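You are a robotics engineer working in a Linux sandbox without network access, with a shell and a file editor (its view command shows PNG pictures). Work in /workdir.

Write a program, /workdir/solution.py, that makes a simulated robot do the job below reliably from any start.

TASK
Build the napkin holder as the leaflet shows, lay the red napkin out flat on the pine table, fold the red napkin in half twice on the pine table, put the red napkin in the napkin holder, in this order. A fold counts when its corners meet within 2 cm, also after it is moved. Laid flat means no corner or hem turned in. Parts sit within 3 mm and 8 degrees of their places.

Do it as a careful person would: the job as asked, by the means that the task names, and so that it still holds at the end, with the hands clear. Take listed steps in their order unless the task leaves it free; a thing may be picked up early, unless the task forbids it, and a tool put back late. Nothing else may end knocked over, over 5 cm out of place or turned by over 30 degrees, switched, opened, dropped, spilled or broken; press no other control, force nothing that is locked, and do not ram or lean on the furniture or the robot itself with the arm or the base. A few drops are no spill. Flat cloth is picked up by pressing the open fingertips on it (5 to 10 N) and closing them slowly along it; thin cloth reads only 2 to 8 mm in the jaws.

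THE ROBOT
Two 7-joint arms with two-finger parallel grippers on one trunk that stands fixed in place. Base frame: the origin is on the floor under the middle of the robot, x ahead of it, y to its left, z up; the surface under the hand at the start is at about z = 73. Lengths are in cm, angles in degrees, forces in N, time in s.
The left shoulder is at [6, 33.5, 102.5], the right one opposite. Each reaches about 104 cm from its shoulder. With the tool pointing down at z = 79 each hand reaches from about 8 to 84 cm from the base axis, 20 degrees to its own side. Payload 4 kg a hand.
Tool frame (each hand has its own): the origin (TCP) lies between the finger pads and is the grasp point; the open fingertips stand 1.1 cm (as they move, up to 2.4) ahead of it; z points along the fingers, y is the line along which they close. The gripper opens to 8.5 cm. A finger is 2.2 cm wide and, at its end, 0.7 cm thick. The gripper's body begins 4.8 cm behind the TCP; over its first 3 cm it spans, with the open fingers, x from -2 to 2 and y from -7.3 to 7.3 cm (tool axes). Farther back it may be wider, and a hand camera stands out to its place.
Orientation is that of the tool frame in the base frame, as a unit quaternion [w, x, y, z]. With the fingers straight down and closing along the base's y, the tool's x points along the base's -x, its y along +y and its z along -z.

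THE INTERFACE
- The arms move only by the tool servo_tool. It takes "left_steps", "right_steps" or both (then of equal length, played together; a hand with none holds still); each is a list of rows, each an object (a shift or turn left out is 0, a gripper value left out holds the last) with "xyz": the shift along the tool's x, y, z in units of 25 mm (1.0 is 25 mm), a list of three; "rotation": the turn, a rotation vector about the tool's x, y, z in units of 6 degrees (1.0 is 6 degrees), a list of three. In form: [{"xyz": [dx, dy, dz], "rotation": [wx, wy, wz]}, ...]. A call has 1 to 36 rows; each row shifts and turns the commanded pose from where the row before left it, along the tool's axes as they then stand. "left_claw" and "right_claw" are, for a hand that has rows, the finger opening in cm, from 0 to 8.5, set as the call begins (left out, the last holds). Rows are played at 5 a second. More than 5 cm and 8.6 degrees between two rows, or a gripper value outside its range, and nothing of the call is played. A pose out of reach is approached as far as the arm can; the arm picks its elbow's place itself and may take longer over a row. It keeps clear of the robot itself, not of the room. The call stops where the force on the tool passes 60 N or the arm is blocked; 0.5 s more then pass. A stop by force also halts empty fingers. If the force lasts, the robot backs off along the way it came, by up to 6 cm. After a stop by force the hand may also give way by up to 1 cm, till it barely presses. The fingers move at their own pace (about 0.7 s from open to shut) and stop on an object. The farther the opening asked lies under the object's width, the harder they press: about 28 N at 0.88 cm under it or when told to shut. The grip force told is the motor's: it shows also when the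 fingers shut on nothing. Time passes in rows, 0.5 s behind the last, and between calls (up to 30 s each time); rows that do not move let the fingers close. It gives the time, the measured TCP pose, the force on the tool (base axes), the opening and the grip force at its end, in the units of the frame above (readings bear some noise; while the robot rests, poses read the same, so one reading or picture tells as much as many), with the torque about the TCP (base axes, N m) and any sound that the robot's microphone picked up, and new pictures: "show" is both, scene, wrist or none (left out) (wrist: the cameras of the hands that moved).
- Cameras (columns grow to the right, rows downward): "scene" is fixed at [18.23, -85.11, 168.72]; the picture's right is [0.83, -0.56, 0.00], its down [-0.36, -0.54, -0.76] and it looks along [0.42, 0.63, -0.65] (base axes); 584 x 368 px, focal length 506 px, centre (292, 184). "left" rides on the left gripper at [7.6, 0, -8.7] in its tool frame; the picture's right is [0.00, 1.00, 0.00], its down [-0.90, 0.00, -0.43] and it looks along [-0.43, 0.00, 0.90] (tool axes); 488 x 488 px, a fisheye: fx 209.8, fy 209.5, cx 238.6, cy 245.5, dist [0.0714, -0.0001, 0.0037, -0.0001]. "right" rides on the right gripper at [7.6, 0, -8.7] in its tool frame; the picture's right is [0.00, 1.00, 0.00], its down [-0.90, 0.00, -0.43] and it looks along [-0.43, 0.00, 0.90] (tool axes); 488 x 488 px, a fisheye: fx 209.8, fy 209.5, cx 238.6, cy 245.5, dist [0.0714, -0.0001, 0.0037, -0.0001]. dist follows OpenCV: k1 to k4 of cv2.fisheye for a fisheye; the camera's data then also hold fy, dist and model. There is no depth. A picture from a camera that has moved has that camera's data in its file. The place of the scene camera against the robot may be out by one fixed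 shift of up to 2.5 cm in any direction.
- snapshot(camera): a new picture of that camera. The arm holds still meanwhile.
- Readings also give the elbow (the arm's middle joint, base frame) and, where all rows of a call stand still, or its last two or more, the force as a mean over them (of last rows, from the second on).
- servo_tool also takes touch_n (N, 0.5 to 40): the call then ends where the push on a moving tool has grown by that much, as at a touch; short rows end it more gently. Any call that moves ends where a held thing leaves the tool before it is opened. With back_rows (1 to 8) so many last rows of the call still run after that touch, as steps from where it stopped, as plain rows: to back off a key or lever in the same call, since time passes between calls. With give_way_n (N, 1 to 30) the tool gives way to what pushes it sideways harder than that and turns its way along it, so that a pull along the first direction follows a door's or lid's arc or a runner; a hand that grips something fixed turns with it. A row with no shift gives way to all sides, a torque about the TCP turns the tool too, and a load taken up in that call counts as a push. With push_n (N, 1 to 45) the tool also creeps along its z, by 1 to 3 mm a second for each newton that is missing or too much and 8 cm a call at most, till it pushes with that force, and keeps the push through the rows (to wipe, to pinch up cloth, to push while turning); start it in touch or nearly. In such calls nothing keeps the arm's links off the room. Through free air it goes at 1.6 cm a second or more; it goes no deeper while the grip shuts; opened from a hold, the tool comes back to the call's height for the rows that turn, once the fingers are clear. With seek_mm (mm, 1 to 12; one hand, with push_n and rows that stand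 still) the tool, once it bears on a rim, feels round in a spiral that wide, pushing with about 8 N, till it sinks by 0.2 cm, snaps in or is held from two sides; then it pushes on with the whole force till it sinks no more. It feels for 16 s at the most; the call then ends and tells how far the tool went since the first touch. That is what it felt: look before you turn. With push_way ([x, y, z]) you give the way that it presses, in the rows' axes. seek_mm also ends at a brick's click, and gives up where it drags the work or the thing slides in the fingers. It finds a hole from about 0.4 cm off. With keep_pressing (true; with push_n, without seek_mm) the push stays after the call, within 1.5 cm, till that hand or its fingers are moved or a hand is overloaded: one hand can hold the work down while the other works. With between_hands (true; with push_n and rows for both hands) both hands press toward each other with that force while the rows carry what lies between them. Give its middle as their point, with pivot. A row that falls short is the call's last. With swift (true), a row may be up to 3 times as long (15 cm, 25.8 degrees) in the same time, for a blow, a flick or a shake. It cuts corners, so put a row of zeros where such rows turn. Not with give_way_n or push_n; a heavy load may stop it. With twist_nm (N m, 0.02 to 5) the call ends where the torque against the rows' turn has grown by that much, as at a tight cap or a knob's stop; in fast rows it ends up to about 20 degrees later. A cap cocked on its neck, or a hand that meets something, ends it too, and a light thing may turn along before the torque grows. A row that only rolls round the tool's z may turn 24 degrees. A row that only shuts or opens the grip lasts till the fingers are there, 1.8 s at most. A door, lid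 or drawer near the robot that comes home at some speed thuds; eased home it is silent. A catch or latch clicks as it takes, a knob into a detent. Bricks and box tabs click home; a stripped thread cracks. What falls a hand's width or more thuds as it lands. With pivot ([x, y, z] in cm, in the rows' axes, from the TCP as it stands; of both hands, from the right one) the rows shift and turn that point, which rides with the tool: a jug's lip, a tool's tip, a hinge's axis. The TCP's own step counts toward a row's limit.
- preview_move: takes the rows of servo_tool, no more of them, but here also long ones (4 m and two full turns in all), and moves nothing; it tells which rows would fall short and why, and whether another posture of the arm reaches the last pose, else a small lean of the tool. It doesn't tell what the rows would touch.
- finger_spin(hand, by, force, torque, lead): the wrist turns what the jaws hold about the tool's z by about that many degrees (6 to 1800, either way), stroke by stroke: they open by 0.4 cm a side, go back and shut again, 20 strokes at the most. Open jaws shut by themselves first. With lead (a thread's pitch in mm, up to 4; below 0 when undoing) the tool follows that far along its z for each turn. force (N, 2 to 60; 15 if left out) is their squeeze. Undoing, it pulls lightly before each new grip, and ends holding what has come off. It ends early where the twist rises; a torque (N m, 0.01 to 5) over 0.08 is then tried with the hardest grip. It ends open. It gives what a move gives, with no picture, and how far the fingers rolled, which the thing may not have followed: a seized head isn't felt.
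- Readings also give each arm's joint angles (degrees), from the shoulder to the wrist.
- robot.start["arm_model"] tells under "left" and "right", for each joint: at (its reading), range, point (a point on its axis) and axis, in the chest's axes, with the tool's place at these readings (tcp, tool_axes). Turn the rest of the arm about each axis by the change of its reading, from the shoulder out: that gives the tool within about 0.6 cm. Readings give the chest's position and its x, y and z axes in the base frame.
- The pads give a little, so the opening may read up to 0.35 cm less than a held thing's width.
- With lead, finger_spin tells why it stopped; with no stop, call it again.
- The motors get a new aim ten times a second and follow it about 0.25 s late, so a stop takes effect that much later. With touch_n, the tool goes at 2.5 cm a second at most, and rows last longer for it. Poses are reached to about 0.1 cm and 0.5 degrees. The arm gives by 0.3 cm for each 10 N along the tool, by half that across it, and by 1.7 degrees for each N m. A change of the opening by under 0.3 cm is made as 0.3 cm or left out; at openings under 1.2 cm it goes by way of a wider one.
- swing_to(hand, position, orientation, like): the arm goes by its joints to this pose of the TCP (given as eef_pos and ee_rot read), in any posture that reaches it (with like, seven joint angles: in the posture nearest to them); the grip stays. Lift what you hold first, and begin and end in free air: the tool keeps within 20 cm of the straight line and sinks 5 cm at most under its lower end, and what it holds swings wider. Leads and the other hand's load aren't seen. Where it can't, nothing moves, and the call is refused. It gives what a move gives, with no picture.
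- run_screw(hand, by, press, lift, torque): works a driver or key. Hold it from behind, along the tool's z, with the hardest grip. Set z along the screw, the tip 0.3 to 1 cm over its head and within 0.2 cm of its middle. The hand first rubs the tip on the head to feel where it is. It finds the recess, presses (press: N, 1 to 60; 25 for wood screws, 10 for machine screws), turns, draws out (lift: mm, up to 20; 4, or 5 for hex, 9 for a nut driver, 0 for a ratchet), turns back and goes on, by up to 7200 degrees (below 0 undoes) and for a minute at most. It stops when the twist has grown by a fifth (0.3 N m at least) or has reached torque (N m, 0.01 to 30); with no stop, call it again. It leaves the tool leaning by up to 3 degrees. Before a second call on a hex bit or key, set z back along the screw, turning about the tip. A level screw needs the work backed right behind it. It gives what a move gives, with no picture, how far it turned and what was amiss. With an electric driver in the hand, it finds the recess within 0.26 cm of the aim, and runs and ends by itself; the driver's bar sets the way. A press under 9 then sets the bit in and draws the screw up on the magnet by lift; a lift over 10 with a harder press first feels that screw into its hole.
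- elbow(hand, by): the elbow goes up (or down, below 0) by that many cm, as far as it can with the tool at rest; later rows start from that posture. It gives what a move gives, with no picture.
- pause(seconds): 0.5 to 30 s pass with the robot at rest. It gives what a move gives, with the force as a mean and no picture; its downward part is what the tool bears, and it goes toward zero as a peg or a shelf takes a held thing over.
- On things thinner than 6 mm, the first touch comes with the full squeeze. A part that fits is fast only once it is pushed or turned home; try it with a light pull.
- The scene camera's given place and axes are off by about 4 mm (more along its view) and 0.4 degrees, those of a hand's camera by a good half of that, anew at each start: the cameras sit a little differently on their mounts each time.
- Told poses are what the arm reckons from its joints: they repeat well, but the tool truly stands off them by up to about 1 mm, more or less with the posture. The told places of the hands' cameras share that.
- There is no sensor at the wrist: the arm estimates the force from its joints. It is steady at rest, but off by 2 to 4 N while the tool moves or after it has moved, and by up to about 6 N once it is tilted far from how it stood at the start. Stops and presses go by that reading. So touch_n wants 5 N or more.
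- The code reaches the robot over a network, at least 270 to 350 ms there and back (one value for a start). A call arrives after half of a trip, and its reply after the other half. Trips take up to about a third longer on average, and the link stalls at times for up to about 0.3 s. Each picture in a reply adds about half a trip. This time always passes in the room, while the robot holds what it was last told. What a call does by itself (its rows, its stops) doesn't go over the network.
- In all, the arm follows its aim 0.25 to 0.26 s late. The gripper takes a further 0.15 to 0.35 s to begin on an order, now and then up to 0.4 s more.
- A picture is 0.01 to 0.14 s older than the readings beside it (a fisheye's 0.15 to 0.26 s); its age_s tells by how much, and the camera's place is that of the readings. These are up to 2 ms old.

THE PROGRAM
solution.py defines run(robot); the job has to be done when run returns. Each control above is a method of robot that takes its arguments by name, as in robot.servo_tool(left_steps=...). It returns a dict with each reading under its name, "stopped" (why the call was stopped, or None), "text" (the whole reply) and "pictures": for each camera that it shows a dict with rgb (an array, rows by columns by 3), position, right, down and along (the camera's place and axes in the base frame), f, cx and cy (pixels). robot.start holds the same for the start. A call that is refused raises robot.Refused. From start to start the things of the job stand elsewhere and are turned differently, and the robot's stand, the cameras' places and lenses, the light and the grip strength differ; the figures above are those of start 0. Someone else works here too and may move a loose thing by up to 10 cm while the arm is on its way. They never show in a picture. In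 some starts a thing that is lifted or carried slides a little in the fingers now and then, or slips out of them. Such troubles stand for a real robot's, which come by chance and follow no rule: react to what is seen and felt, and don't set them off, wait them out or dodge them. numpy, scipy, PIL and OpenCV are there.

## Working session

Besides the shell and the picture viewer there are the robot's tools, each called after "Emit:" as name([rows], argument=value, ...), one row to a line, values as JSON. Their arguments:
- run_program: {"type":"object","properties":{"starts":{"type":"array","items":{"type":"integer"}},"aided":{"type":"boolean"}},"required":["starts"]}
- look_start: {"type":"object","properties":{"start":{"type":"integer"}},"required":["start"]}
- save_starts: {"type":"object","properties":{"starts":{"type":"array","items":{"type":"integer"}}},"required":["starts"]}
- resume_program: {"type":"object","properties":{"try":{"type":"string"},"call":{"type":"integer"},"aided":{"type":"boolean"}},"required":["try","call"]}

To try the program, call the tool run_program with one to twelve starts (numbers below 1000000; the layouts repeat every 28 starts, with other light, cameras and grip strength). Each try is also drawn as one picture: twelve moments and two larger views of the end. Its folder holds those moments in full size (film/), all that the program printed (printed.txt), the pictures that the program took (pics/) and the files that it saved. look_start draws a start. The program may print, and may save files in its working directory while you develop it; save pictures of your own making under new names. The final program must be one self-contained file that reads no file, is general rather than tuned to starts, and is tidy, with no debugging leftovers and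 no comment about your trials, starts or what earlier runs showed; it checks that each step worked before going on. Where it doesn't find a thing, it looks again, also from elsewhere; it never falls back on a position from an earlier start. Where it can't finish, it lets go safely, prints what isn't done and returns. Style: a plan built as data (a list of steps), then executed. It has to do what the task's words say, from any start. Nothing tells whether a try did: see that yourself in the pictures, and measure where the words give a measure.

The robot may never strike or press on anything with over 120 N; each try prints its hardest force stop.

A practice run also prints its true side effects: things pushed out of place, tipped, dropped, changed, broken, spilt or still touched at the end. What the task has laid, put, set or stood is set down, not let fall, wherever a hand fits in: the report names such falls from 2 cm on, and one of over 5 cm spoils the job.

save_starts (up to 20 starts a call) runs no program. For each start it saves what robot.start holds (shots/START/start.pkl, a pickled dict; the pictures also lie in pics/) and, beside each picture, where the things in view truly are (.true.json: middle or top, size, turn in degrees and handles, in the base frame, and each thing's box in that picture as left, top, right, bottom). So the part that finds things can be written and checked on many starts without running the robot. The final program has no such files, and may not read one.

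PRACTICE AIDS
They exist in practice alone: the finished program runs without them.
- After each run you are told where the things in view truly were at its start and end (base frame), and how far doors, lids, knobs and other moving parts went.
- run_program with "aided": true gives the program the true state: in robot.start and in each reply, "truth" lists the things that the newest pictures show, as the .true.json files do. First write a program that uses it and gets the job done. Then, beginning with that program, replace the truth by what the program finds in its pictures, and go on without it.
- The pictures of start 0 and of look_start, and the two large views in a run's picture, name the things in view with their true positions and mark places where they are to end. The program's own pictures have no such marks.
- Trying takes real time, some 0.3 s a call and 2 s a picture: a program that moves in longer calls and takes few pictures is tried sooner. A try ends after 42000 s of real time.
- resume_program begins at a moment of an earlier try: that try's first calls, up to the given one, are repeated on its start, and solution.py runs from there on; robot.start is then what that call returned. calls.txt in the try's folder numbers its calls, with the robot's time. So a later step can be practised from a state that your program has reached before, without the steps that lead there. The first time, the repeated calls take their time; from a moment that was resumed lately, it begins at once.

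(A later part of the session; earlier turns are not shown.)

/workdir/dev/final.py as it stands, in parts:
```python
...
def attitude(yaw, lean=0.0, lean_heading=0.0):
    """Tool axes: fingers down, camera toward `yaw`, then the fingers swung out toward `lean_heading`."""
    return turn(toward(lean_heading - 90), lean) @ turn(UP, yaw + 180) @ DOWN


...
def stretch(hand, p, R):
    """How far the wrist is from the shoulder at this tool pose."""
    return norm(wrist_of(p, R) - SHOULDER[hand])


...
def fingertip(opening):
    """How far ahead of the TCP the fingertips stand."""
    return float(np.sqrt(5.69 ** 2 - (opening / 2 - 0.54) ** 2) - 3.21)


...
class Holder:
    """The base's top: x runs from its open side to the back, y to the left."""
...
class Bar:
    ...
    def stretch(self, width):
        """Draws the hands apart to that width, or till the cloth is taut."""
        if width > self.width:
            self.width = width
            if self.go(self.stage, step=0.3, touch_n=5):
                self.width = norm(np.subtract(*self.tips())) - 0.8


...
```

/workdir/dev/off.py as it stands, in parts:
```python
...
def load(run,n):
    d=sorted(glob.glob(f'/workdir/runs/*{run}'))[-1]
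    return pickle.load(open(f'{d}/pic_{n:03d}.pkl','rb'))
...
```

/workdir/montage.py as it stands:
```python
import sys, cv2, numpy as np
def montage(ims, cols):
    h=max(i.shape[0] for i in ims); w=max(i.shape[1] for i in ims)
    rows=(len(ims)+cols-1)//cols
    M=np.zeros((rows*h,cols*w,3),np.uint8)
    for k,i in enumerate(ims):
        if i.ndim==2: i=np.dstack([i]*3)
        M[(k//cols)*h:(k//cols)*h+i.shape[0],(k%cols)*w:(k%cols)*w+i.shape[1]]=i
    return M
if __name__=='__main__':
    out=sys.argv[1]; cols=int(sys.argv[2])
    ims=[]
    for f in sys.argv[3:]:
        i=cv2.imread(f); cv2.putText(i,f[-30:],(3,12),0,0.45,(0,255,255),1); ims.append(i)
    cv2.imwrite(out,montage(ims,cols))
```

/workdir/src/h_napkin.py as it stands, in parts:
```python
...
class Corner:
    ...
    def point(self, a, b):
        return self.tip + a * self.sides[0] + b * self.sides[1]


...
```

```bash
cd /workdir && cat src/b_rig.py && cat dev/sol_full.py && cat dev/dv.py
```

```text
# ---------------------------------------------------------------- the arms

PARK = {"left": (np.array([45.0, 45.0, 102.0]), attitude(10, 10, 10)),
        "right": (np.array([48.0, -35.0, 100.0]), attitude(0, 10, 0))}
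ELBOW_UP = (0, 15, 0, 95, 0, 60)


class Rig:
    """Absolute moves and pictures on top of the robot's relative rows."""

    def __init__(self, robot):
        self.robot = robot
        self.reading = robot.start
        self.mounts = {hand: np.zeros(6) for hand in HANDS}
        self.cameras = {}
        for hand in HANDS:
            (p, R), (origin, axes) = self.pose(hand), told_pose(robot.start["pictures"][hand])
            self.cameras[hand] = (origin - p) @ R, R.T @ axes

    def call(self, control, **arguments):
        reply = getattr(self.robot, control)(**arguments)
        if "left_eef_pos" in reply:
            self.reading = reply
        return reply

    def pose(self, hand):
        w, x, y, z = self.reading[hand + "_ee_rot"]
        return np.array(self.reading[hand + "_eef_pos"], float), Rotation.from_quat([x, y, z, w]).as_matrix()

    def place(self, hand):
        return self.pose(hand)[0]

    def opening(self, hand):
        return self.reading[hand + "_width"]

    def force(self, hand):
        return np.array(self.reading[hand + "_contact_force"], float)

    def joints(self, hand):
        return np.array(self.reading[hand + "_joint angles"], float)

    def _wound_yaw(self, hand):
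        """The present yaw, with the whole turns that keep the last joint's stop out of any yaw change."""
        p, R = self.pose(hand)
        roll = self.joints(hand)[6] * (-1 if hand == "left" else 1)
        guess = bearing(hand, wrist_of(p, R)) + roll
        return guess + wrap(split_attitude(R)[0] - guess)

    def paths(self, ways, step, swivel):
        """Row-by-row poses through each hand's waypoints; the hands pass their waypoints together."""
        keys = {}
        for hand, way in ways.items():
            p, R = self.pose(hand)
            keys[hand] = [np.r_[p, self._wound_yaw(hand), split_attitude(R)[1]]]
            for p, goal in way:
                R = R if goal is None else goal
                yaw, lean = split_attitude(R)
                last, middle = keys[hand][-1][3], bearing(hand, wrist_of(p, R))
                near = abs(wrap(yaw - last)) < 40
                keys[hand].append(np.r_[p, last + wrap(yaw - last) if near else middle + wrap(yaw - middle), lean])
        poses = {hand: [self.pose(hand)] for hand in ways}
        for k in range(len(next(iter(ways.values())))):
            legs = {hand: keys[hand][k + 1] - keys[hand][k] for hand in ways}
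            count = int(max(max(norm(d[:3]) / step, (abs(d[3]) + norm(d[4:])) / swivel) for d in legs.values())) + 1
            for hand, i in itertools.product(ways, range(1, count + 1)):
                key = keys[hand][k] + legs[hand] * i / count
                poses[hand].append((key[:3], rotation(key[4:]) @ attitude(key[3])))
        return poses

    @staticmethod
    def rows(poses):
        return [{"xyz": (R0.T @ (p1 - p0) / 2.5).tolist(), "rotation": (rotation_vector(R0.T @ R1) / 6).tolist()}
                for (p0, R0), (p1, R1) in zip(poses, poses[1:])]

    def follow(self, ways, step=4.0, swivel=8.0, claws=None, **options):
        """Moves the hands through their waypoints (place, attitude or None); tells why it stopped, if it did."""
        poses = self.paths(ways, step, swivel)
        rows = {hand: self.rows(poses[hand]) for hand in ways}
        claws = {hand + "_claw": float(width) for hand, width in (claws or {}).items()}
        for first in range(0, len(next(iter(rows.values()))), 36):
            steps = {hand + "_steps": part[first:first + 36] for hand, part in rows.items()}
            stopped = self.call("servo_tool", **steps, **claws, **options)["stopped"]
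            if stopped:
                return stopped
        if not any(self.off(hand, poses[hand][-1]) for hand in ways) or "push_n" in options:
            return None
        return "fell short"

    def off(self, hand, pose):
        p, R = self.pose(hand)
        return norm(p - pose[0]) > 1.0 or norm(rotation_vector(R.T @ pose[1])) > 4

    def move(self, hand, p, R=None, claw=None, **options):
        return self.follow({hand: [(np.asarray(p, float), R)]}, claws=None if claw is None else {hand: claw}, **options)

    def shift(self, hand, by, **options):
        return self.move(hand, self.place(hand) + by, **options)

    def stay(self, hands, count=1, claw=None, **options):
        """Rows that stand still, for the fingers to move or the tool to press."""
        for hand in hands:
            options[hand + "_steps"] = [{"xyz": [0, 0, 0]}] * count
            if claw is not None:
                options[hand + "_claw"] = float(claw)
        return self.call("servo_tool", **options)["stopped"]

    def over(self, hand, p, R, height):
        """Waypoints that go up, across with the TCP at `height` at least, and down to a pose."""
        here, now = self.pose(hand)
        way = [(drawn_in(hand, at(here, height), now), now)] if here[2] < height - 1 else []
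        way += [(drawn_in(hand, at(p, height), R), R)] if p[2] < height - 1 else []
        return way + [(drawn_in(hand, p, R), R)]

    def travel(self, hand, p, R, height=88.0, claw=None):
        return self.follow({hand: self.over(hand, p, R, height)}, claws=None if claw is None else {hand: claw})

    def park(self, hand):
        if self.off(hand, PARK[hand]):
            self.travel(hand, *PARK[hand], height=95)

    def put_down_all(self):
        """Lowers whatever the hands hold till it bears on something, lets go and draws them back."""
        holding = [hand for hand in HANDS if self.reading[hand + "_grip_force"] > 2 and self.opening(hand) > 0.1]
        if holding:
            self.follow({hand: [(at(self.place(hand), TABLE_Z + 2.5), None)] for hand in holding}, step=0.5, touch_n=7)
        for hand in holding:
            self.stay([hand], 4, claw=min(self.opening(hand) + 3, WIDE))
        for hand in HANDS:
            self.park(hand)

    def swing(self, hand, p, R, posture):
        """Takes the arm to a pose in free air, with its first six joints as near to these angles as they can be."""
        x, y, z, w = Rotation.from_matrix(R).as_quat()
        roll = wrap(split_attitude(R)[0] - bearing(hand, wrist_of(p, R))) * (-1 if hand == "left" else 1)
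        for _ in range(3):
            try:
                self.call("swing_to", hand=hand, position=p.tolist(), orientation=[w, x, y, z], like=[*posture, roll])
                return
            except self.robot.Refused as e:
                dbg('swing refused', str(e)[:150])
                self.shift(hand, 6 * UP + 4 * unit(p - self.place(hand)))
        self.travel(hand, p, R)

    def unwind(self, hand, limit):
        """Gives the arm its elbow-up posture again, if one of its rolling joints has drifted beyond the limit."""
        joints = self.joints(hand)
        if min(joints[1], joints[5]) < -5 or np.abs(joints[[0, 2, 4]]).max() > limit:
            self.park(hand)
            self.swing(hand, *PARK[hand], ELBOW_UP)

    def view(self, hand):
        """A picture from the hand's camera, taken at rest."""
        picture = self.call("snapshot", camera=hand)["pictures"][hand]
        origin, axes = told_pose(picture)
        R = axes @ self.cameras[hand][1].T
        return View(picture, (origin - R @ self.cameras[hand][0], R), self.opening(hand), self.mounts[hand])

    def look_down(self, hand, camera, yaw=None, lean=15.0, claw=None):
        """Takes a picture with the camera at this place, or as near to it as the arm goes."""
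        self.unwind(hand, 90)
        out = bearing(hand, camera)
        R = attitude(out if yaw is None else yaw, lean, out)
        self.travel(hand, camera - R @ self.cameras[hand][0], R, claw=claw)
        return self.view(hand)
exec(open('/workdir/dev/off.py').read())
import os,traceback
START=int(os.getcwd().split('start')[-1].split('_')[0])
real_run=run
CAP=1250; REDO=False
class Cap(Exception): pass
_call=Rig.call
def call(self,c,**a):
    if self.reading['clock']>CAP: raise Cap('time')
    return _call(self,c,**a)
Rig.call=call
_lay=Folder.lay_flat
def lay(self):
    if not REDO and self.open_side.any(): raise Cap('redo')
    return _lay(self)
Folder.lay_flat=lay
def run(robot):
    global SPY,FRAME
    SPY=spy=Spy(robot)
    if spy.truth:
        spy.snapshot(camera='scene'); h=named(spy.truth,'napkin holder')[0]; FRAME=Holder(np.array(h['centre'][:2]),h['yaw']+90)
    try: real_run(spy)
    except Cap as e: print('CAP',e,spy.n)
    except Exception: print(traceback.format_exc()[-500:])
    if spy.truth: dbg_end(spy)
# development helpers: loads the sources, logs every call to log.txt
import glob, time, pickle
for _f in sorted(glob.glob('/workdir/src/*.py')): exec(compile(open(_f).read(),_f,'exec'))
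class Spy:
    def __init__(s,robot):
        s._r=robot; s.start=robot.start; s.Refused=robot.Refused; s.truth=robot.start.get('truth'); s.n=0; s.t0=time.time(); s.f=open('log.txt','w')
        for c in HANDS:
            if c not in s.start['pictures']: s.start['pictures'][c]=s.snapshot(camera=c)['pictures'][c]
    def say(s,*a): print(*a,file=s.f,flush=True)
    def things(s,name): return [t for t in s.truth or [] if name in t['name']]
    def nap(s): return s.things('red napkin')[0]
    def corners(s): return np.array(s.nap()['own_corners'])
    def __getattr__(s,name):
        def f(**kw):
            r=getattr(s._r,name)(**kw); s.n+=1
            if r.get('truth'):
                names={t['name'] for t in r['truth']}
                s.truth=r['truth']+[t for t in s.truth or [] if t['name'] not in names]
            hs=[h for h in HANDS if h+'_steps' in kw or kw.get('hand')==h]
            o={k:(len(v) if k.endswith('steps') else np.round(v,2).tolist() if not isinstance(v,(str,bool)) else v) for k,v in kw.items()}
            if 'left_eef_pos' in r: s.reading=r
            if 'clock' in r:
                s.say(s.n,name[:5],o,'t',r['clock'],'real',round(time.time()-s.t0),(r['stopped'] or '')[:90],*[f"| {h[0]} {r[h+'_eef_pos']} w {r[h+'_width']} g {r[h+'_grip_force']} F {r[h+'_contact_force']} j {np.round(r[h+'_joint angles']).astype(int).tolist()}" for h in hs],*['## '+l[:200] for l in r['text'].split('\n') if not l.startswith(('clock','left_','right_','chest','left joints allow','right joints allow','stopped in row'))])
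            else: s.say(s.n,name,o,r['text'][:200])
            if r['pictures']:
                s.last=r['pictures']
                for c,p in r['pictures'].items():
                    if c!='scene' and 'left_eef_pos' in r:
                        w,x,y,z=r[c+'_ee_rot']; p['tool']=(np.array(r[c+'_eef_pos']),Rotation.from_quat([x,y,z,w]).as_matrix()); p['opening']=r[c+'_width']
                pickle.dump((r['pictures'],r.get('truth')),open(f'pic_{s.n:03d}.pkl','wb'))
            return r
        return f
def shot(spy,cam='scene',tag=''):
    r=spy.snapshot(camera=cam)
    if spy.things('red napkin'):
        c=spy.corners(); d=lambda a,b:round(norm(c[a]-c[b]),1)
        print(spy.n,tag,c.tolist(),spy.nap()['lies_open'],'top',spy.nap()['top_z'],'sides',d(0,1),d(1,2),d(2,3),d(3,0),'diag',d(0,2),d(1,3))
    return r['pictures'][cam]
SPY=None
def dbg(*a):
    if SPY: SPY.say('   >>',*a)
def top(v,mid,half=24,cell=0.1,z=73.1):
    return np.clip(v.sample(v.rgb,Grid(mid,half,cell).points(z)),0,255).astype(np.uint8)[::-1,::-1,::-1].copy()
def _P(xy): return tuple(int(round(x)) for x in (LAST['n']-LAST['g'].cells(xy))[::-1])
LAST={}
def draw(sp,v,half=24,mid=None,truth=None,tag=''):
    mid=sp.middle if mid is None else mid
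    g=Grid(mid,half,0.125); im=top(v,mid,half,0.125); LAST.update(g=g,n=g.shape[0]-1,im=im); P=_P
    for c in sp.points:
        col=(0,255,0) if c.plain>0.4 else (255,200,0)
        if c.plain>0.08: cv2.putText(im,f'{c.plain:.2f}',P(c.point(-2,-2)),0,0.45,col,1)
    for k,c in enumerate(truth if truth is not None else []): cv2.circle(im,P(c),2,(255,0,0),-1); cv2.putText(im,str(k),P(c),0,0.45,(255,255,255),1)
    a,b=sp.shortfall(); cv2.putText(im,f'{tag} {sp.area/SIDE**2:.2f} s{norm(a-b):.1f}',(4,16),0,0.55,(255,255,255),2)
    return im
def dbg_look(sp,v):
    if not SPY or sp.area<30: return
    np.save('mount.npy',v.mount)
    t=SPY.things('red napkin'); c=SPY.corners() if t else None
    im=draw(sp,v,truth=c,tag=f"{SPY.n} {t[0]['lies_open'] if t else ''}"); LAST['f']=f'top_{SPY.n:03d}.png'; cv2.imwrite(LAST['f'],im)
    if t:
        d=lambda a,b:round(norm(c[a]-c[b]),1)
        dbg('look',SPY.n,t[0]['lies_open'],'top',t[0]['top_z'],'err',corner_errors(c),'box',np.round(sp.lengths,1),np.round(sp.dents,1),'short',round(norm(np.subtract(*sp.shortfall())),1))
def dbg_pair(pair):
    if not SPY: return
    for h in pair: cv2.line(LAST['im'],_P(h.point-1.75*h.closing),_P(h.point+1.75*h.closing),(0,255,255),2)
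    cv2.imwrite(LAST['f'],LAST['im'])
def dev_builder(rig,spy,built=False):
    b=Builder(rig); rig.call('snapshot',camera='scene'); h=[t for t in spy.truth if t['name']=='napkin holder' and 'centre' in t][0]
    b.holder=b.frame=Holder(np.array(h['centre'][:2]),h['yaw']+90)
    if not built: rig.follow({'right':[PARK['right']]}); b.find_holder('left')
    b.filled=[*SLOTS,*HOLES]; globals()['FRAME']=b.frame
    return b
def dbg_scene(tag):
    if not SPY or not SPY.truth: return
    SPY.snapshot(camera='scene'); r=SPY.reading; c=SPY.corners(); o=[]
    for h in HANDS:
        w,x,y,z=r[h+'_ee_rot']; R=Rotation.from_quat([x,y,z,w]).as_matrix(); l=(c-r[h+'_eef_pos'])@R-(0,0,2.45); k=np.linalg.norm(l,axis=1).argmin(); o+=[int(k),np.round(l[k],1).tolist()]
    dbg(tag,SPY.n,*o,'z',c[:,2].tolist())
def corner_errors(c):
    """each corner's distance from the square that the best three (or two) fit"""
    best=None
    for k in range(4):
        w=unit((c[(k+1)%4]-c[k])[:2]); m=(c[k]+c[(k+1)%4])[:2]/2; n=across(w); n=n*np.sign((c.mean(0)[:2]-m)@n)
        q=np.roll([m-w*SIDE/2,m+w*SIDE/2,m+w*SIDE/2+n*SIDE,m-w*SIDE/2+n*SIDE],k,0); e=np.linalg.norm(np.c_[q,[73.1]*4]-c,axis=1)
        if best is None or e.sum()<best.sum(): best=e
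    return np.round(best,1).tolist()
def fold_state():
    c=SPY.corners(); l=np.c_[FRAME.local(c),c[:,2]-73]; D=np.linalg.norm(c[:,None]-c,axis=-1); f=lambda a:' '.join(f'{x:.1f}' for x in a)
    if D.max()<15: m=l.mean(0)*(1,1,0); return f'max {D.max():.1f} at {f(m[:2])} : '+' | '.join(f(x) for x in l-m)
    ps=((0,1),(3,2)) if D[0,1]<D[0,3] else ((0,3),(1,2))
    return ' | '.join(f'{a}-{b} {f(l[a]-l[b])}' for a,b in ps)
def dbg_fold(tag,snap=True):
    if not SPY or not SPY.truth: return
    if snap: SPY.snapshot(camera='scene')
    dbg(tag,SPY.n,fold_state(),'top',SPY.nap()['top_z'],'w',[SPY.reading[h+'_width'] for h in HANDS] if 'reading' in SPY.__dict__ else '')
def dbg_view(tag=None):
    if not SPY: return
    SPY.snapshot(camera='left')
    if tag: dbg_fold(tag,0)
def dbg_end(spy):
    spy.snapshot(camera='scene'); h=named(spy.truth,'napkin holder')[0]
    print('SEATED',sum(abs(t['foot_top_z'][0]-75)<0.15 and t['tilt']<3 for t in named(spy.truth,'fence')+named(spy.truth,'tree')),fold_state()[:24])
def dbg_if(c,*a):
    if c: dbg(*a,str(c)[:70])
```

```bash
cd /workdir && cat src/a_base.py && cat src/h_napkin.py
```

```text
"""Builds the napkin holder, lays the red napkin flat, folds it twice and puts it in the holder.

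Lengths are in cm and angles in degrees; places are in the robot's base frame.
"""
import copy
import itertools
from dataclasses import dataclass, replace
from functools import cached_property, partial

import cv2
import numpy as np
from scipy import ndimage, optimize
from scipy.spatial.transform import Rotation

TABLE_Z = 73.0
HANDS = ("left", "right")
OTHER = {"left": "right", "right": "left"}
SHOULDER = {"left": np.array([6.0, 33.5, 102.5]), "right": np.array([6.0, -33.5, 102.5])}
UPPER_ARM, FOREARM, WRIST_TO_TCP = 42.1, 31.4, 31.0
WRIST_REACH = 72.3
WIDE = 8.5
UP = np.array([0.0, 0.0, 1.0])
DOWN = np.diag([-1.0, 1.0, -1.0])


class Trouble(Exception):
    """A step can't be finished."""


# ---------------------------------------------------------------- geometry

def unit(v):
    v = np.asarray(v, float)
    return v / max(np.linalg.norm(v), 1e-9)


def norm(v):
    return float(np.linalg.norm(v))


def heading(v):
    return float(np.degrees(np.arctan2(v[1], v[0])))


def toward(angle):
    """The level unit vector with that heading."""
    return np.array([np.cos(np.radians(angle)), np.sin(np.radians(angle)), 0.0])


def wrap(angle, period=360.0):
    return (angle + period / 2) % period - period / 2


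def at(xy, z):
    return np.array([xy[0], xy[1], z], float)


def block(x, y, z):
    return np.array(list(itertools.product(x, y, z)), float)


def turn(axis, angle):
    return Rotation.from_rotvec(unit(axis) * np.radians(angle)).as_matrix()


def rotation(vector):
    """The rotation matrix of a rotation vector in degrees."""
    return Rotation.from_rotvec(np.radians(vector)).as_matrix()


def rotation_vector(R):
    return np.degrees(Rotation.from_matrix(R).as_rotvec())


def attitude(yaw, lean=0.0, lean_heading=0.0):
    """Tool axes: fingers down, camera toward `yaw`, then the fingers swung out toward `lean_heading`."""
    return turn(toward(lean_heading - 90), lean) @ turn(UP, yaw + 180) @ DOWN


def split_attitude(R):
    """The yaw and the lean (a level rotation vector) that `attitude` would build R from."""
    axis = np.cross(-UP, R[:, 2])
    lean = unit(axis) * np.degrees(np.arctan2(norm(axis), -R[2, 2]))
    return heading((rotation(-lean) @ R)[:, 0]), lean


def wrist_of(p, R):
    return np.asarray(p) - WRIST_TO_TCP * R[:, 2]


def stretch(hand, p, R):
    """How far the wrist is from the shoulder at this tool pose."""
    return norm(wrist_of(p, R) - SHOULDER[hand])


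def bearing(hand, p):
    return heading(np.asarray(p)[:2] - SHOULDER[hand][:2])


def wrist_bend(hand, p, R):
    """The angle between the forearm and the fingers, with the elbow up."""
    reach = stretch(hand, p, R)
    out = (wrist_of(p, R) - SHOULDER[hand]) / reach
    along = min((reach ** 2 + FOREARM ** 2 - UPPER_ARM ** 2) / (2 * reach), FOREARM)
    forearm = along * out - np.sqrt(max(FOREARM ** 2 - along ** 2, 0)) * unit(UP - out[2] * out)
    return float(np.degrees(np.arccos(np.clip(unit(forearm) @ R[:, 2], -1, 1))))


def reachable(hand, p, R, reach=WRIST_REACH):
    roll = wrap(split_attitude(R)[0] - bearing(hand, wrist_of(p, R)))
    return 30 < stretch(hand, p, R) <= reach and abs(roll) < 150 and wrist_bend(hand, p, R) < 112


def drawn_in(hand, p, R):
    """The point itself or, if the arm is too short for it, the nearest one at its height toward the shoulder."""
    p = np.array(p, float)
    while stretch(hand, p, R) > WRIST_REACH + 0.5 and norm((wrist_of(p, R) - SHOULDER[hand])[:2]) > 1:
        p -= 0.2 * toward(bearing(hand, wrist_of(p, R)))
    return p


def fingertip(opening):
    """How far ahead of the TCP the fingertips stand."""
    return float(np.sqrt(5.69 ** 2 - (opening / 2 - 0.54) ** 2) - 3.21)


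def touching(xy, R, opening, z=TABLE_Z):
    """The TCP's place at which the lowest edge of the fingertips touches a level at this point."""
    low = fingertip(opening) * R[:, 2] - 1.1 * np.clip(R[2, 0] / 0.15, -1, 1) * R[:, 0]
    tips = block((-1.1, 1.1), (-opening / 2 - 0.7, opening / 2 + 0.7), [fingertip(opening)]) @ R.T
    return at(np.asarray(xy)[:2] - low[:2], z - tips[:, 2].min())


def downward(R):
    return (-UP @ R).tolist()


def gripper_boxes(opening):
    """Fingertip, pad, link, knuckles, body and camera as boxes (low and high corner) on the tool's +y side."""
    inner, tip = opening / 2, fingertip(opening)
    return np.array([[(-1.1, inner, tip - 3.9), (1.1, inner + 0.8, tip)],
                     [(-1.1, inner, tip - 3.9), (1.1, inner + 1.3, tip - 2.0)],
                     [(-1.4, inner, tip - 7.0), (1.4, inner + 2.7, tip - 3.9)],
                     [(-2.0, -7.3, -7.8), (2.0, 7.3, -4.5)],
                     [(-4.5, -4.5, -32.0), (4.5, 4.5, -7.8)],
                     [(3.0, -3.0, -14.0), (10.0, 3.0, -7.0)]])


def gripper_gaps(points, boxes):
    """The distance of points (in the tool's axes) from the gripper; negative inside it."""
    points = np.stack([points[..., 0], np.abs(points[..., 1]), points[..., 2]], -1)[..., None, :]
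    return np.maximum(boxes[:, 0] - points, points - boxes[:, 1]).max(-1).min(-1)


# ---------------------------------------------------------------- seeing the napkin

CLOTH_Z = TABLE_Z + 0.15
CHECK = 3.9
SIDE = 8 * CHECK
TABLE_EDGE, TABLE_END = -42.0, 58.7


def across(v):
    """The level vector a quarter turn to the left."""
    return np.array([-v[1], v[0]])


def crossing(way, point, other_way, other_point):
    """Where two level lines meet."""
    return point + way * np.linalg.lstsq(np.column_stack([way, -other_way]), other_point - point, rcond=None)[0][0]


@dataclass(eq=False)
class Corner:
    """A pointed place of the napkin's outline; `sides` lead away from it, the cloth to the left of the first."""
    tip: np.ndarray
    sides: np.ndarray
    gap: float = 0.0
    plain: float = 0.0

    def point(self, a, b):
        return self.tip + a * self.sides[0] + b * self.sides[1]


class Spread:
    """The napkin as seen from above, on the table's level."""

    def __init__(self, views, middle, z=CLOTH_Z):
        self.grid, self.z = Grid(middle, 40, 0.125), z
        points = self.grid.points(z)
        nearness = np.array([(view.sample(view.clear, points) > 0.9) / np.linalg.norm(points - view.origin, axis=-1)
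                             for view in views])
        self.seen = nearness.max(0) > 0
        self.redness = np.choose(nearness.argmax(0), [view.sample(view.redness, points) for view in views]) * self.seen
        full = np.median(np.r_[self.redness[self.redness > 0.4], 1.0])
        red = cv2.morphologyEx(np.uint8(self.redness > 0.3 * full), cv2.MORPH_OPEN, disc(1))
        outlines = cv2.findContours(cv2.morphologyEx(red, cv2.MORPH_CLOSE, disc(6)), cv2.RETR_EXTERNAL,
                                    cv2.CHAIN_APPROX_NONE)[0]
        outline = max(outlines, key=cv2.contourArea, default=np.zeros((1, 1, 2), np.int32))
        self.cloth = cv2.drawContours(np.zeros(self.grid.shape, np.float32), [outline], 0, 1, -1)
        self.area = self.cloth.sum() * self.grid.cell ** 2
        self.outline = self.evenly(self.grid.xy(outline[:, 0, ::-1]))
        ground = cv2.morphologyEx(self.redness, cv2.MORPH_CLOSE, disc(5))
        self.lines = np.clip((ground - self.redness) / np.maximum(0.5 * ground, 0.2), 0, 1) * self.cloth

    @staticmethod
    def evenly(points):
        """A closed line, smoothed, as points a millimetre apart that run anticlockwise."""
        points = ndimage.gaussian_filter1d(points, 1.5, axis=0, mode="wrap")
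        if cv2.contourArea(np.float32(points), oriented=True) < 0:
            points = points[::-1]
        run = np.r_[0, np.cumsum(np.linalg.norm(np.diff(points, axis=0), axis=1))]
        return np.column_stack([np.interp(np.arange(0, run[-1] + 0.05, 0.1), run, values) for values in points.T])

    def value(self, image, xy):
        return ndimage.map_coordinates(image, np.moveaxis(self.grid.cells(xy), -1, 0), order=1, output=float)

    @property
    def middle(self):
        return self.grid.xy(np.argwhere(self.cloth).mean(0))

    @property
    def in_full_view(self):
        rim = self.outline[:, None] + np.array([toward(angle)[:2] for angle in range(0, 360, 90)])
        return self.area > 60 and self.value(self.seen, rim).min() > 0.5

    def inside(self, margin):
        """Points on the cloth at least this far from its outline."""
        return self.grid.xy(np.argwhere(cv2.erode(self.cloth, disc(int(margin / self.grid.cell))))[::5])

    @cached_property
    def points(self):
        """All pointed places of the outline, those most like a flat corner of the napkin first."""
        ahead, behind = (np.roll(self.outline, -shift, 0) - self.outline for shift in (25, -25))
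        angle = np.degrees(np.arctan2(ahead[:, 0] * behind[:, 1] - ahead[:, 1] * behind[:, 0], np.sum(ahead * behind, 1)))
        angle = ndimage.gaussian_filter1d(angle % 360, 2, mode="wrap")
        peaks = np.flatnonzero((angle == ndimage.minimum_filter1d(angle, 41, mode="wrap")) & (angle < 135))
        return sorted(map(self.corner_at, peaks), key=lambda corner: -corner.plain)

    def corner_at(self, index):
        runs = [self.outline.take(index + way * np.arange(7, 36), 0, mode="wrap") for way in (1, -1)]
        sides = np.array([unit(run[-10:].mean(0) - run[:10].mean(0)) for run in runs])
        tip = crossing(sides[0], runs[0].mean(0), sides[1], runs[1].mean(0))
        if norm(tip - self.outline[index]) > 1.5:
            return Corner(self.outline[index], sides, 1.5)
        corner = Corner(tip, sides, np.linalg.norm(self.outline - tip, axis=1).min())
        corner.plain = self.plainness(corner)
        return corner

    def plainness(self, corner):
        """From 0 to 1, how much a corner looks like one whole check that lies flat, with bare table round it."""
        steps = np.arange(-1.0, 5.6, 0.1)
        a, b = np.meshgrid(steps, steps, indexing="ij")
        xy = corner.point(a[..., None], b[..., None])
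        lines, cloth, seen = (self.value(image, xy) for image in (self.lines, self.cloth, self.seen))
        score = np.exp(-(corner.sides[0] @ corner.sides[1] / 0.4) ** 2 - (corner.gap / 1.0) ** 2) * seen.mean() ** 4
        for image in (lines, lines.T):
            ridge = ndimage.maximum_filter1d(image[:, (steps > 0.7) & (steps < 5.2)], 4, axis=0).mean(1)
            score *= np.max(np.minimum(ridge / 0.8, 1) * np.exp(-((steps - CHECK + 0.1) / 0.9) ** 4))
        inner = (np.minimum(a, b) > 0.6) & (np.maximum(a, b) < 2.8)
        outer = (np.minimum(a, b) < -0.5) & (np.maximum(a, b) < 4)
        return float(score * np.exp(-5 * lines[inner].mean()) * (1 - cloth[outer].mean()))

    @cached_property
    def box(self):
        """The corners, anticlockwise, of the four straight lines that best follow the outline."""
        box = cv2.boxPoints(cv2.minAreaRect(np.float32(self.outline))).astype(float)
        for _ in range(2):
            ways = [unit(side) for side in np.roll(box, -1, 0) - box]
            nearest = np.argmin([np.abs((self.outline - start) @ across(way)) for start, way in zip(box, ways)], 0)
            if np.bincount(nearest, minlength=4).min() < 20:
                break
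            lines = [cv2.fitLine(np.float32(self.outline[nearest == k]) * 5, cv2.DIST_HUBER, 0, 0.01, 0.01).reshape(2, 2)
                     for k in range(4)]
            box = np.array([crossing(*lines[k - 1], *lines[k]) for k in range(4)]) / 5
        return box

    @property
    def lengths(self):
        return np.linalg.norm(np.roll(self.box, -1, 0) - self.box, axis=1)

    @property
    def dents(self):
        """For each corner of the box, how far the outline near it strays from the box."""
        box = np.float32(self.box)
        strays = np.abs([cv2.pointPolygonTest(box, point, True) for point in self.outline.tolist()])
        distances = np.linalg.norm(self.outline - self.box[:, None], axis=-1)
        return np.maximum(distances.min(1), (strays * (distances == distances.min(0))).max(1))

    @cached_property
    def checks(self):
        """The two directions of the white lines, and how far along each of them a line lies."""
        sides = np.roll(self.box, -1, 0) - self.box
        rough = np.degrees(np.angle(np.sum((sides @ (1, 1j)) ** 4))) / 4
        on_lines = self.grid.xy(np.argwhere(self.lines > 0.5)[::3])

        def beat(angle):
            return np.exp(2j * np.pi * (on_lines @ toward(angle)[:2]) / CHECK).sum()

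        yaw = max(rough + np.arange(-12, 12, 0.5), key=lambda angle: abs(beat(angle)) + abs(beat(angle + 90)))
        return np.array([toward(yaw)[:2], toward(yaw + 90)[:2]]), np.angle([beat(yaw), beat(yaw + 90)]) / (2 * np.pi) * CHECK

    def off_lines(self, points):
        """How far points lie beyond the nearest line, in both directions, if the checks are all even."""
        axes, offsets = self.checks
        return wrap(points @ axes.T - offsets, CHECK)

    @cached_property
    def square(self):
        """Where the corners would be if all of the napkin lay as its visible checks do."""
        axes, cloth, middle = self.checks[0], self.grid.xy(np.argwhere(self.cloth)[::3]), []
        for along, off in zip(axes @ cloth.T, self.off_lines(cloth.mean(0))):
            middle.append(min(along.mean() - off + CHECK * np.array([0, -1, 1]),
                              key=lambda line: np.sum(np.abs(along - line) > SIDE / 2 + 0.4)))
        return (middle + SIDE / 2 * np.array([(1, 1), (-1, 1), (-1, -1), (1, -1)])) @ axes

    @property
    def pleats(self):
        """The area of the white lines that lie out of place, as at a pleat or a turned-back corner."""
        on_lines = self.grid.xy(np.argwhere(self.lines * cv2.erode(self.cloth, disc(8)) > 0.5))
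        return np.sum(np.abs(self.off_lines(on_lines)).min(1) > 0.9) * self.grid.cell ** 2

    def shortfall(self):
        """The point of the whole napkin's rim that is farthest from any cloth, and the outline's point nearest to it."""
        rim = np.concatenate(np.linspace(self.square, np.roll(self.square, -1, 0), 12, endpoint=False))
        distances = np.linalg.norm(rim[:, None] - self.outline, axis=-1)
        worst = np.argmax(distances.min(1))
        return rim[worst], self.outline[distances[worst].argmin()]

    def is_box(self, short, long, slack):
        """Whether the outline is a clean rectangle of this size."""
        return np.abs(np.sort(self.lengths) - (short, short, long, long)).max() < slack and self.dents.max() < slack

    @property
    def is_flat(self):
        return self.is_box(SIDE - 0.3, SIDE - 0.3, 1.1) and norm(np.subtract(*self.shortfall())) < 1.4

    @property
    def mismatches(self):
        """For each corner of the box, how far from it the top layer's checks end."""
        return np.linalg.norm(self.off_lines(self.box), axis=1)

    def is_halved(self, open_side):
        at_open_side = np.maximum(self.mismatches, self.dents)[np.argsort(self.box @ open_side)[2:]]
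        return self.is_box(15.2, 30.8, 2.0) and self.pleats < 0.9 and at_open_side.max() < 1.0

    @property
    def is_quartered(self):
        return self.is_box(15.2, 15.2, 1.8) and self.pleats < 0.9 and self.mismatches.max() < 1.8

    @property
    def is_folded(self):
        return self.is_box(SIDE / 2, SIDE, 4) or self.is_box(SIDE / 2, SIDE / 2, 4)

    def lies_as_in(self, view):
        """Whether another picture shows cloth just inside this outline and none just outside it."""
        ways = np.roll(self.outline, -5, 0) - np.roll(self.outline, 5, 0)
        inward = np.c_[-ways[:, 1], ways[:, 0], 0 * ways[:, 0]] / np.linalg.norm(ways, axis=1)[:, None]
        inner, outer = (np.c_[self.outline, np.full(len(ways), self.z)] + side * inward for side in (1.0, -1.3))
        seen = np.minimum(view.sample(view.clear, inner), view.sample(view.clear, outer)) > 0.9
        seen &= np.linalg.norm(inner - view.origin, axis=1) < 2.2 * (view.origin[2] - self.z)
        agree = view.sample(view.redness, inner) - view.sample(view.redness, outer) > 0.25
        dbg('lies', seen.sum(), round(agree[seen].mean(), 2))
        return np.sum(agree & seen) >= 0.45 * seen.sum()

    def hems(self):
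        """Places along the outline, as straight `Corner`s, scored by how much they look like a flat hem."""
        along, inward = np.meshgrid(np.arange(-2.5, 2.6, 0.1), np.arange(0.6, 4.8, 0.1), indexing="ij")
        for index in range(0, len(self.outline), 15):
            run = self.outline.take(index + np.arange(-20, 21), 0, mode="wrap")
            way = unit(run[-1] - run[0])
            hem = Corner(run[20], np.array([way, across(way)]))
            lines = self.value(self.lines, hem.point(along[..., None], inward[..., None]))
            rung = ndimage.maximum_filter1d(lines[:, :24], 4, axis=0).mean(1).max()
            rail = ndimage.maximum_filter1d(lines[:, 26:], 4, axis=1).mean(0).max()
            bend = np.abs((run - run.mean(0)) @ across(way)).max()
            hem.plain = rung * rail * np.exp(-5 * max(lines[:, :24].mean() - 0.15, 0) - (bend / 0.5) ** 2)
            yield hem


def table_edge(view, middle, inward, half):
    """A point on the table's edge near `middle` and the heading from there on to the table; None if no edge shows."""
    best = (12.0, None)
    us, vs = np.arange(-7, 7, 0.15), np.arange(-half, half, 0.5)
    for yaw in inward + np.arange(-6, 6.1, 0.25):
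        points = at(middle, TABLE_Z) + us[:, None, None] * toward(yaw) + vs[:, None] * toward(yaw + 90)
        sharp, soft = (ndimage.gaussian_filter1d(view.sample(view.rgb, points)[..., 0], blur, axis=0, order=1) / 0.15
                       for blur in (2, 8))
        seen = ndimage.minimum_filter1d(view.sample(view.clear, points), 9, axis=0) > 0.9
        score = np.sum((sharp - soft) * seen, 1) / np.maximum(seen.sum(1), 30)
        if score.max() > best[0]:
            best = (score.max(), (at(middle, TABLE_Z) + us[score.argmax()] * toward(yaw), yaw))
    return best[1]
```

```bash
cd /workdir && cat dev/off.py dev/res.py dev/sub.py dev/lg.sh dev/ev.sh dev/fs.sh; ls dev; ls runs | tail -30; df -h /workdir | tail -1
```

```text
# offline helpers
exec(open('/workdir/dev/dv.py').read())
import sys; sys.path.insert(0,'/workdir')
from montage import montage
def load(run,n):
    d=sorted(glob.glob(f'/workdir/runs/*{run}'))[-1]
    return pickle.load(open(f'{d}/pic_{n:03d}.pkl','rb'))
def named(t,name): return [x for x in t if name in x['name'] and 'centre' in x and 'leaflet' not in x['name']]
def bgr(a): return np.clip(a,0,255).astype(np.uint8)[...,::-1].copy()
STARTS=[2,5,6,7,8,13,16,20,22,25,26,27]

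CAM=np.array([[0,1,0],[-0.903,0,-0.43],[-0.43,0,0.903]]).T
def mkview(pic,opening=8.5,mount=np.zeros(6)):
    told=np.column_stack([pic[k] for k in ("right","down","along")]); R=told@CAM.T
    return View(pic,pic.get('tool',(np.array(pic['position'])-R@[7.6,0,-8.7],R)),pic.get('opening',opening),mount)
def centre(p): return p.points([0,0,2.1 if p.shape is FENCE else 3.2])
def cmp(p,t):
    ts=named(t,p.shape.name); b=min(ts,key=lambda x:norm(centre(p)-x['centre']))
    dy=wrap(heading(p.axes[:,0])-b['yaw'],180) if p.shape is FENCE else 0
    return f"{np.round(centre(p)-b['centre'],1).tolist()} y{dy:.0f} t{p.tilt:.0f}/{b['tilt']} m{p.match:.2f}"
def overlay(v,parts):
    im=cv2.resize(bgr(v.rgb),None,fx=2,fy=2)
    for p in parts:
        s=cv2.resize(silhouette(v,p,np.zeros(2,int),np.array([488,488])),None,fx=2,fy=2)
        cs,_=cv2.findContours((s>0.5).astype(np.uint8),cv2.RETR_LIST,cv2.CHAIN_APPROX_NONE); cv2.drawContours(im,cs,-1,(255,0,255),1)
    return im
# head for resumed tests: true holder, stored mount
exec(open('/workdir/dev/off.py').read())
import os,json,random
START=int(os.getcwd().split('start')[-1].split('_')[0]); random.seed(START)
def resumed(robot,src):
    global SPY,FRAME
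    SPY=spy=Spy(robot); rig=Rig(spy); b=Builder(rig); T=[]
    for f in glob.glob(f'/workdir/shots/{START%28}/**/*.true.json',recursive=True):
        j=json.load(open(f)); T+=j if isinstance(j,list) else j.get('things',[])
    h=[x for x in T if x['name']=='napkin holder' and 'centre' in x][0]
    FRAME=b.holder=b.frame=Holder(np.array(h['centre'][:2]),h['yaw']+90); b.filled=[*SLOTS,*HOLES]
    rig.mounts['left']=np.load(f'/workdir/runs/{src}_start{START}/mount.npy')
    s=Folder(rig,b); s.table=b.frame; spy.snapshot(camera='left')
    return spy,rig,b,s
def sub(f,a,b):
    f='/workdir/'+f; s=open(f).read(); assert s.count(a)==1,(f,a,s.count(a)); open(f,'w').write(s.replace(a,b))
def between(f,a,b,new):
    f='/workdir/'+f; s=open(f).read(); i=s.index(a); j=s.index(b,i) if b else len(s); open(f,'w').write(s[:i]+new+s[j:])
#!/bin/bash
# lg.sh RUN [from] [to]: compact log
d=$(ls -d /workdir/runs/*$1 | tail -1)
sed -e 's/ j \[[^]]*\]//g' -e "s/'//g" -e 's/ real [0-9]*//' -e 's/_steps//g' -e 's/servo //' -e 's/push_way: \[[^]]*\],\? \?//' $d/log.txt | grep -v snapshot | awk -v a=${2:-0} -v b=${3:-9999} '{ if ($1+0>0) n=$1; if (n>=a && n<=b) print }' | cut -c1-${W:-190}
#!/bin/bash
# ev.sh RUN [from] [to]: the notes of a log with call numbers
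awk -v a=${2:-0} -v b=${3:-9999} '{ if ($1+0>0) n=$1; if (n>=a && n<=b) { if ($1==">>") {sub(/^ *>> /,""); print n, $0} else if (/left the tool|##/) print n, "!!", substr($0,index($0," real ")) } }' /workdir/runs/$1/log.txt | grep -v "${X:-zzzz}" | cut -c1-${W:-130}
#!/bin/bash
# fs.sh RUNPREFIX [pattern]: fold states
for d in /workdir/runs/$1*; do echo ${d##*/}; grep -h ">>.* top .* w " $d/log.txt | grep "${2:-.}" | cut -c7-${W:-150}; done
__pycache__
build.py
cl.py
crop.py
dry.py
dv.py
ev.sh
final.py
final_v1.py
fs.sh
head1.py
i_cloth_v1.py
i_cloth_v2.py
i_cloth_v3.py
inhand.py
j_fold_crease.py
j_fold_v1.py
lg.sh
mounts.pkl
off.py
res.py
rows.sh
scn.sh
show.py
sol_build.py
sol_full.py
sub.py
t_band.py
t_col.py
t_dry.py
t_edge.py
t_f2.py
t_flat.py
t_h2.py
t_held.py
t_holder.py
t_n0.py
t_n1.py
t_n2.py
t_n3.py
t_neat.py
t_over.py
t_pairs.py
t_parts.py
t_pinch.py
t_w.py
t_w2.py
tm.py
tops.py
tops.sh
xl.py
z.py
049_start301
050_start1001
050_start1002
050_start1003
050_start1004
051_start1005
051_start1006
051_start1007
051_start1008
051_start1009
051_start1010
051_start1011
051_start1012
051_start1015
051_start1017
051_start1019
051_start1021
052_start1011
053_start1011
054_start1015
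055_start1015
056_start1011
057_start1011
058_start1015
059_start1015
060_start1011
061_start2
062_start2
063_start1011
064_start1011
/dev/vda        252G   12G   70G  15% /
```

```bash
cd /workdir && cat > dev/z.py <<'E'
exec(open('/workdir/dev/off.py').read())
import json
for L in range(28):
    T=[]
    for f in glob.glob(f'/workdir/shots/{L}/**/*.true.json',recursive=True):
        j=json.load(open(f)); T+=j if isinstance(j,list) else j.get('things',[])
    h=[x for x in T if x['name']=='napkin holder' and 'centre' in x]
    if not h: print(L,'none'); continue
    h=h[0]; F=Holder(np.array(h['centre'][:2]),h['yaw']+90)
    inward=F.yaw-90; R=attitude(inward+90,42,inward)
    def st(row,out): return stretch('left',F.point(row,TABLE_END+out,TABLE_Z-2.8)-R@(0,-3,fingertip(6)),R)
    print(L,[round(st(r,3.5),1) for r in (-25,-27,-29,-30)],[round(st(r,4.5),1) for r in (-25,)],round(stretch('left',F.point(-25,TABLE_END+3,TABLE_Z+0.5),R),1), np.round(R@(0,-3,fingertip(6)),1))
E
python dev/z.py; bash dev/ev.sh 051_start1010 | grep -A1 jut | head -40
```

```text
0 [70.6, 69.3, 68.1, 67.5] [71.4] 71.0 [ 0.1  0.9 -3.4]
1 [66.0, 64.8, 63.6, 63.0] [66.8] 66.4 [ 0.1  0.9 -3.4]
2 [64.0, 62.8, 61.7, 61.1] [64.8] 64.3 [ 0.1  0.9 -3.4]
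3 [68.6, 67.3, 66.1, 65.5] [69.3] 68.9 [ 0.1  0.9 -3.4]
4 [60.2, 59.1, 58.0, 57.4] [61.0] 60.6 [ 0.   0.9 -3.4]
5 [53.6, 52.4, 51.2, 50.7] [54.4] 53.9 [ 0.   0.9 -3.4]
6 [57.2, 55.9, 54.6, 54.0] [58.0] 57.6 [ 0.   0.9 -3.4]
7 [57.9, 56.5, 55.2, 54.5] [58.6] 58.2 [ 0.1  0.9 -3.4]
8 [53.6, 52.3, 51.1, 50.5] [54.3] 53.9 [-0.   0.9 -3.4]
9 [52.5, 51.4, 50.3, 49.8] [53.3] 52.9 [-0.   0.9 -3.4]
10 [66.6, 65.3, 64.1, 63.5] [67.4] 67.0 [ 0.1  0.9 -3.4]
11 [55.7, 54.5, 53.3, 52.8] [56.5] 56.1 [ 0.   0.9 -3.4]
12 [68.4, 67.0, 65.7, 65.1] [69.1] 68.7 [ 0.2  0.9 -3.4]
13 [57.3, 56.1, 55.0, 54.4] [58.1] 57.7 [-0.1  0.9 -3.4]
14 [49.1, 47.7, 46.5, 45.9] [49.8] 49.4 [-0.   0.9 -3.4]
15 [66.3, 65.0, 63.8, 63.2] [67.1] 66.6 [ 0.1  0.9 -3.4]
16 [60.3, 59.2, 58.1, 57.5] [61.1] 60.7 [-0.   0.9 -3.4]
17 [58.8, 57.5, 56.3, 55.7] [59.5] 59.1 [ 0.   0.9 -3.4]
18 [69.1, 67.8, 66.6, 66.0] [69.9] 69.5 [ 0.2  0.9 -3.4]
19 [56.7, 55.5, 54.3, 53.7] [57.5] 57.1 [-0.   0.9 -3.4]
20 [49.1, 47.7, 46.3, 45.6] [49.8] 49.4 [-0.1  0.9 -3.4]
21 [55.5, 54.1, 52.7, 52.1] [56.2] 55.8 [ 0.   0.9 -3.4]
22 [61.0, 59.5, 58.1, 57.5] [61.7] 61.3 [ 0.1  0.9 -3.4]
23 [53.5, 52.2, 50.9, 50.3] [54.2] 53.8 [ 0.   0.9 -3.4]
24 [65.4, 64.1, 62.9, 62.4] [66.1] 65.7 [ 0.1  0.9 -3.4]
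25 [54.6, 53.5, 52.5, 52.0] [55.4] 55.0 [-0.   0.9 -3.4]
26 [56.5, 55.3, 54.1, 53.6] [57.3] 56.8 [ 0.   0.9 -3.4]
27 [55.7, 54.3, 53.1, 52.4] [56.4] 56.0 [ 0.   0.9 -3.4]
335 jut -0.3 [1.2 7.3]
337 lies 703 0.99
--
343 jut -0.1 [-0.2 -0. ]
346 lies 359 0.7
--
362 jut 140.2 [-0.7 16.1]
364 lies 484 0.94
--
371 jut 1.0 [-0.2  2.7]
373 lies 486 0.9
--
379 jut 2.3 [-0.2  0.9]
381 lies 470 0.89
--
387 jut -5.0 [ 0.2 -0.6]
389 lies 475 0.92
--
395 jut 4.1 [-0.2  0.4]
397 lies 506 0.88
--
403 jut -4.8 [ 0.3 -0.5]
405 lies 517 0.9
--
411 jut 4.2 [-0.4  0.5]
413 lies 474 0.9
--
419 jut -1.4 [ 0.1 -0.1]
422 lies 323 0.87
```

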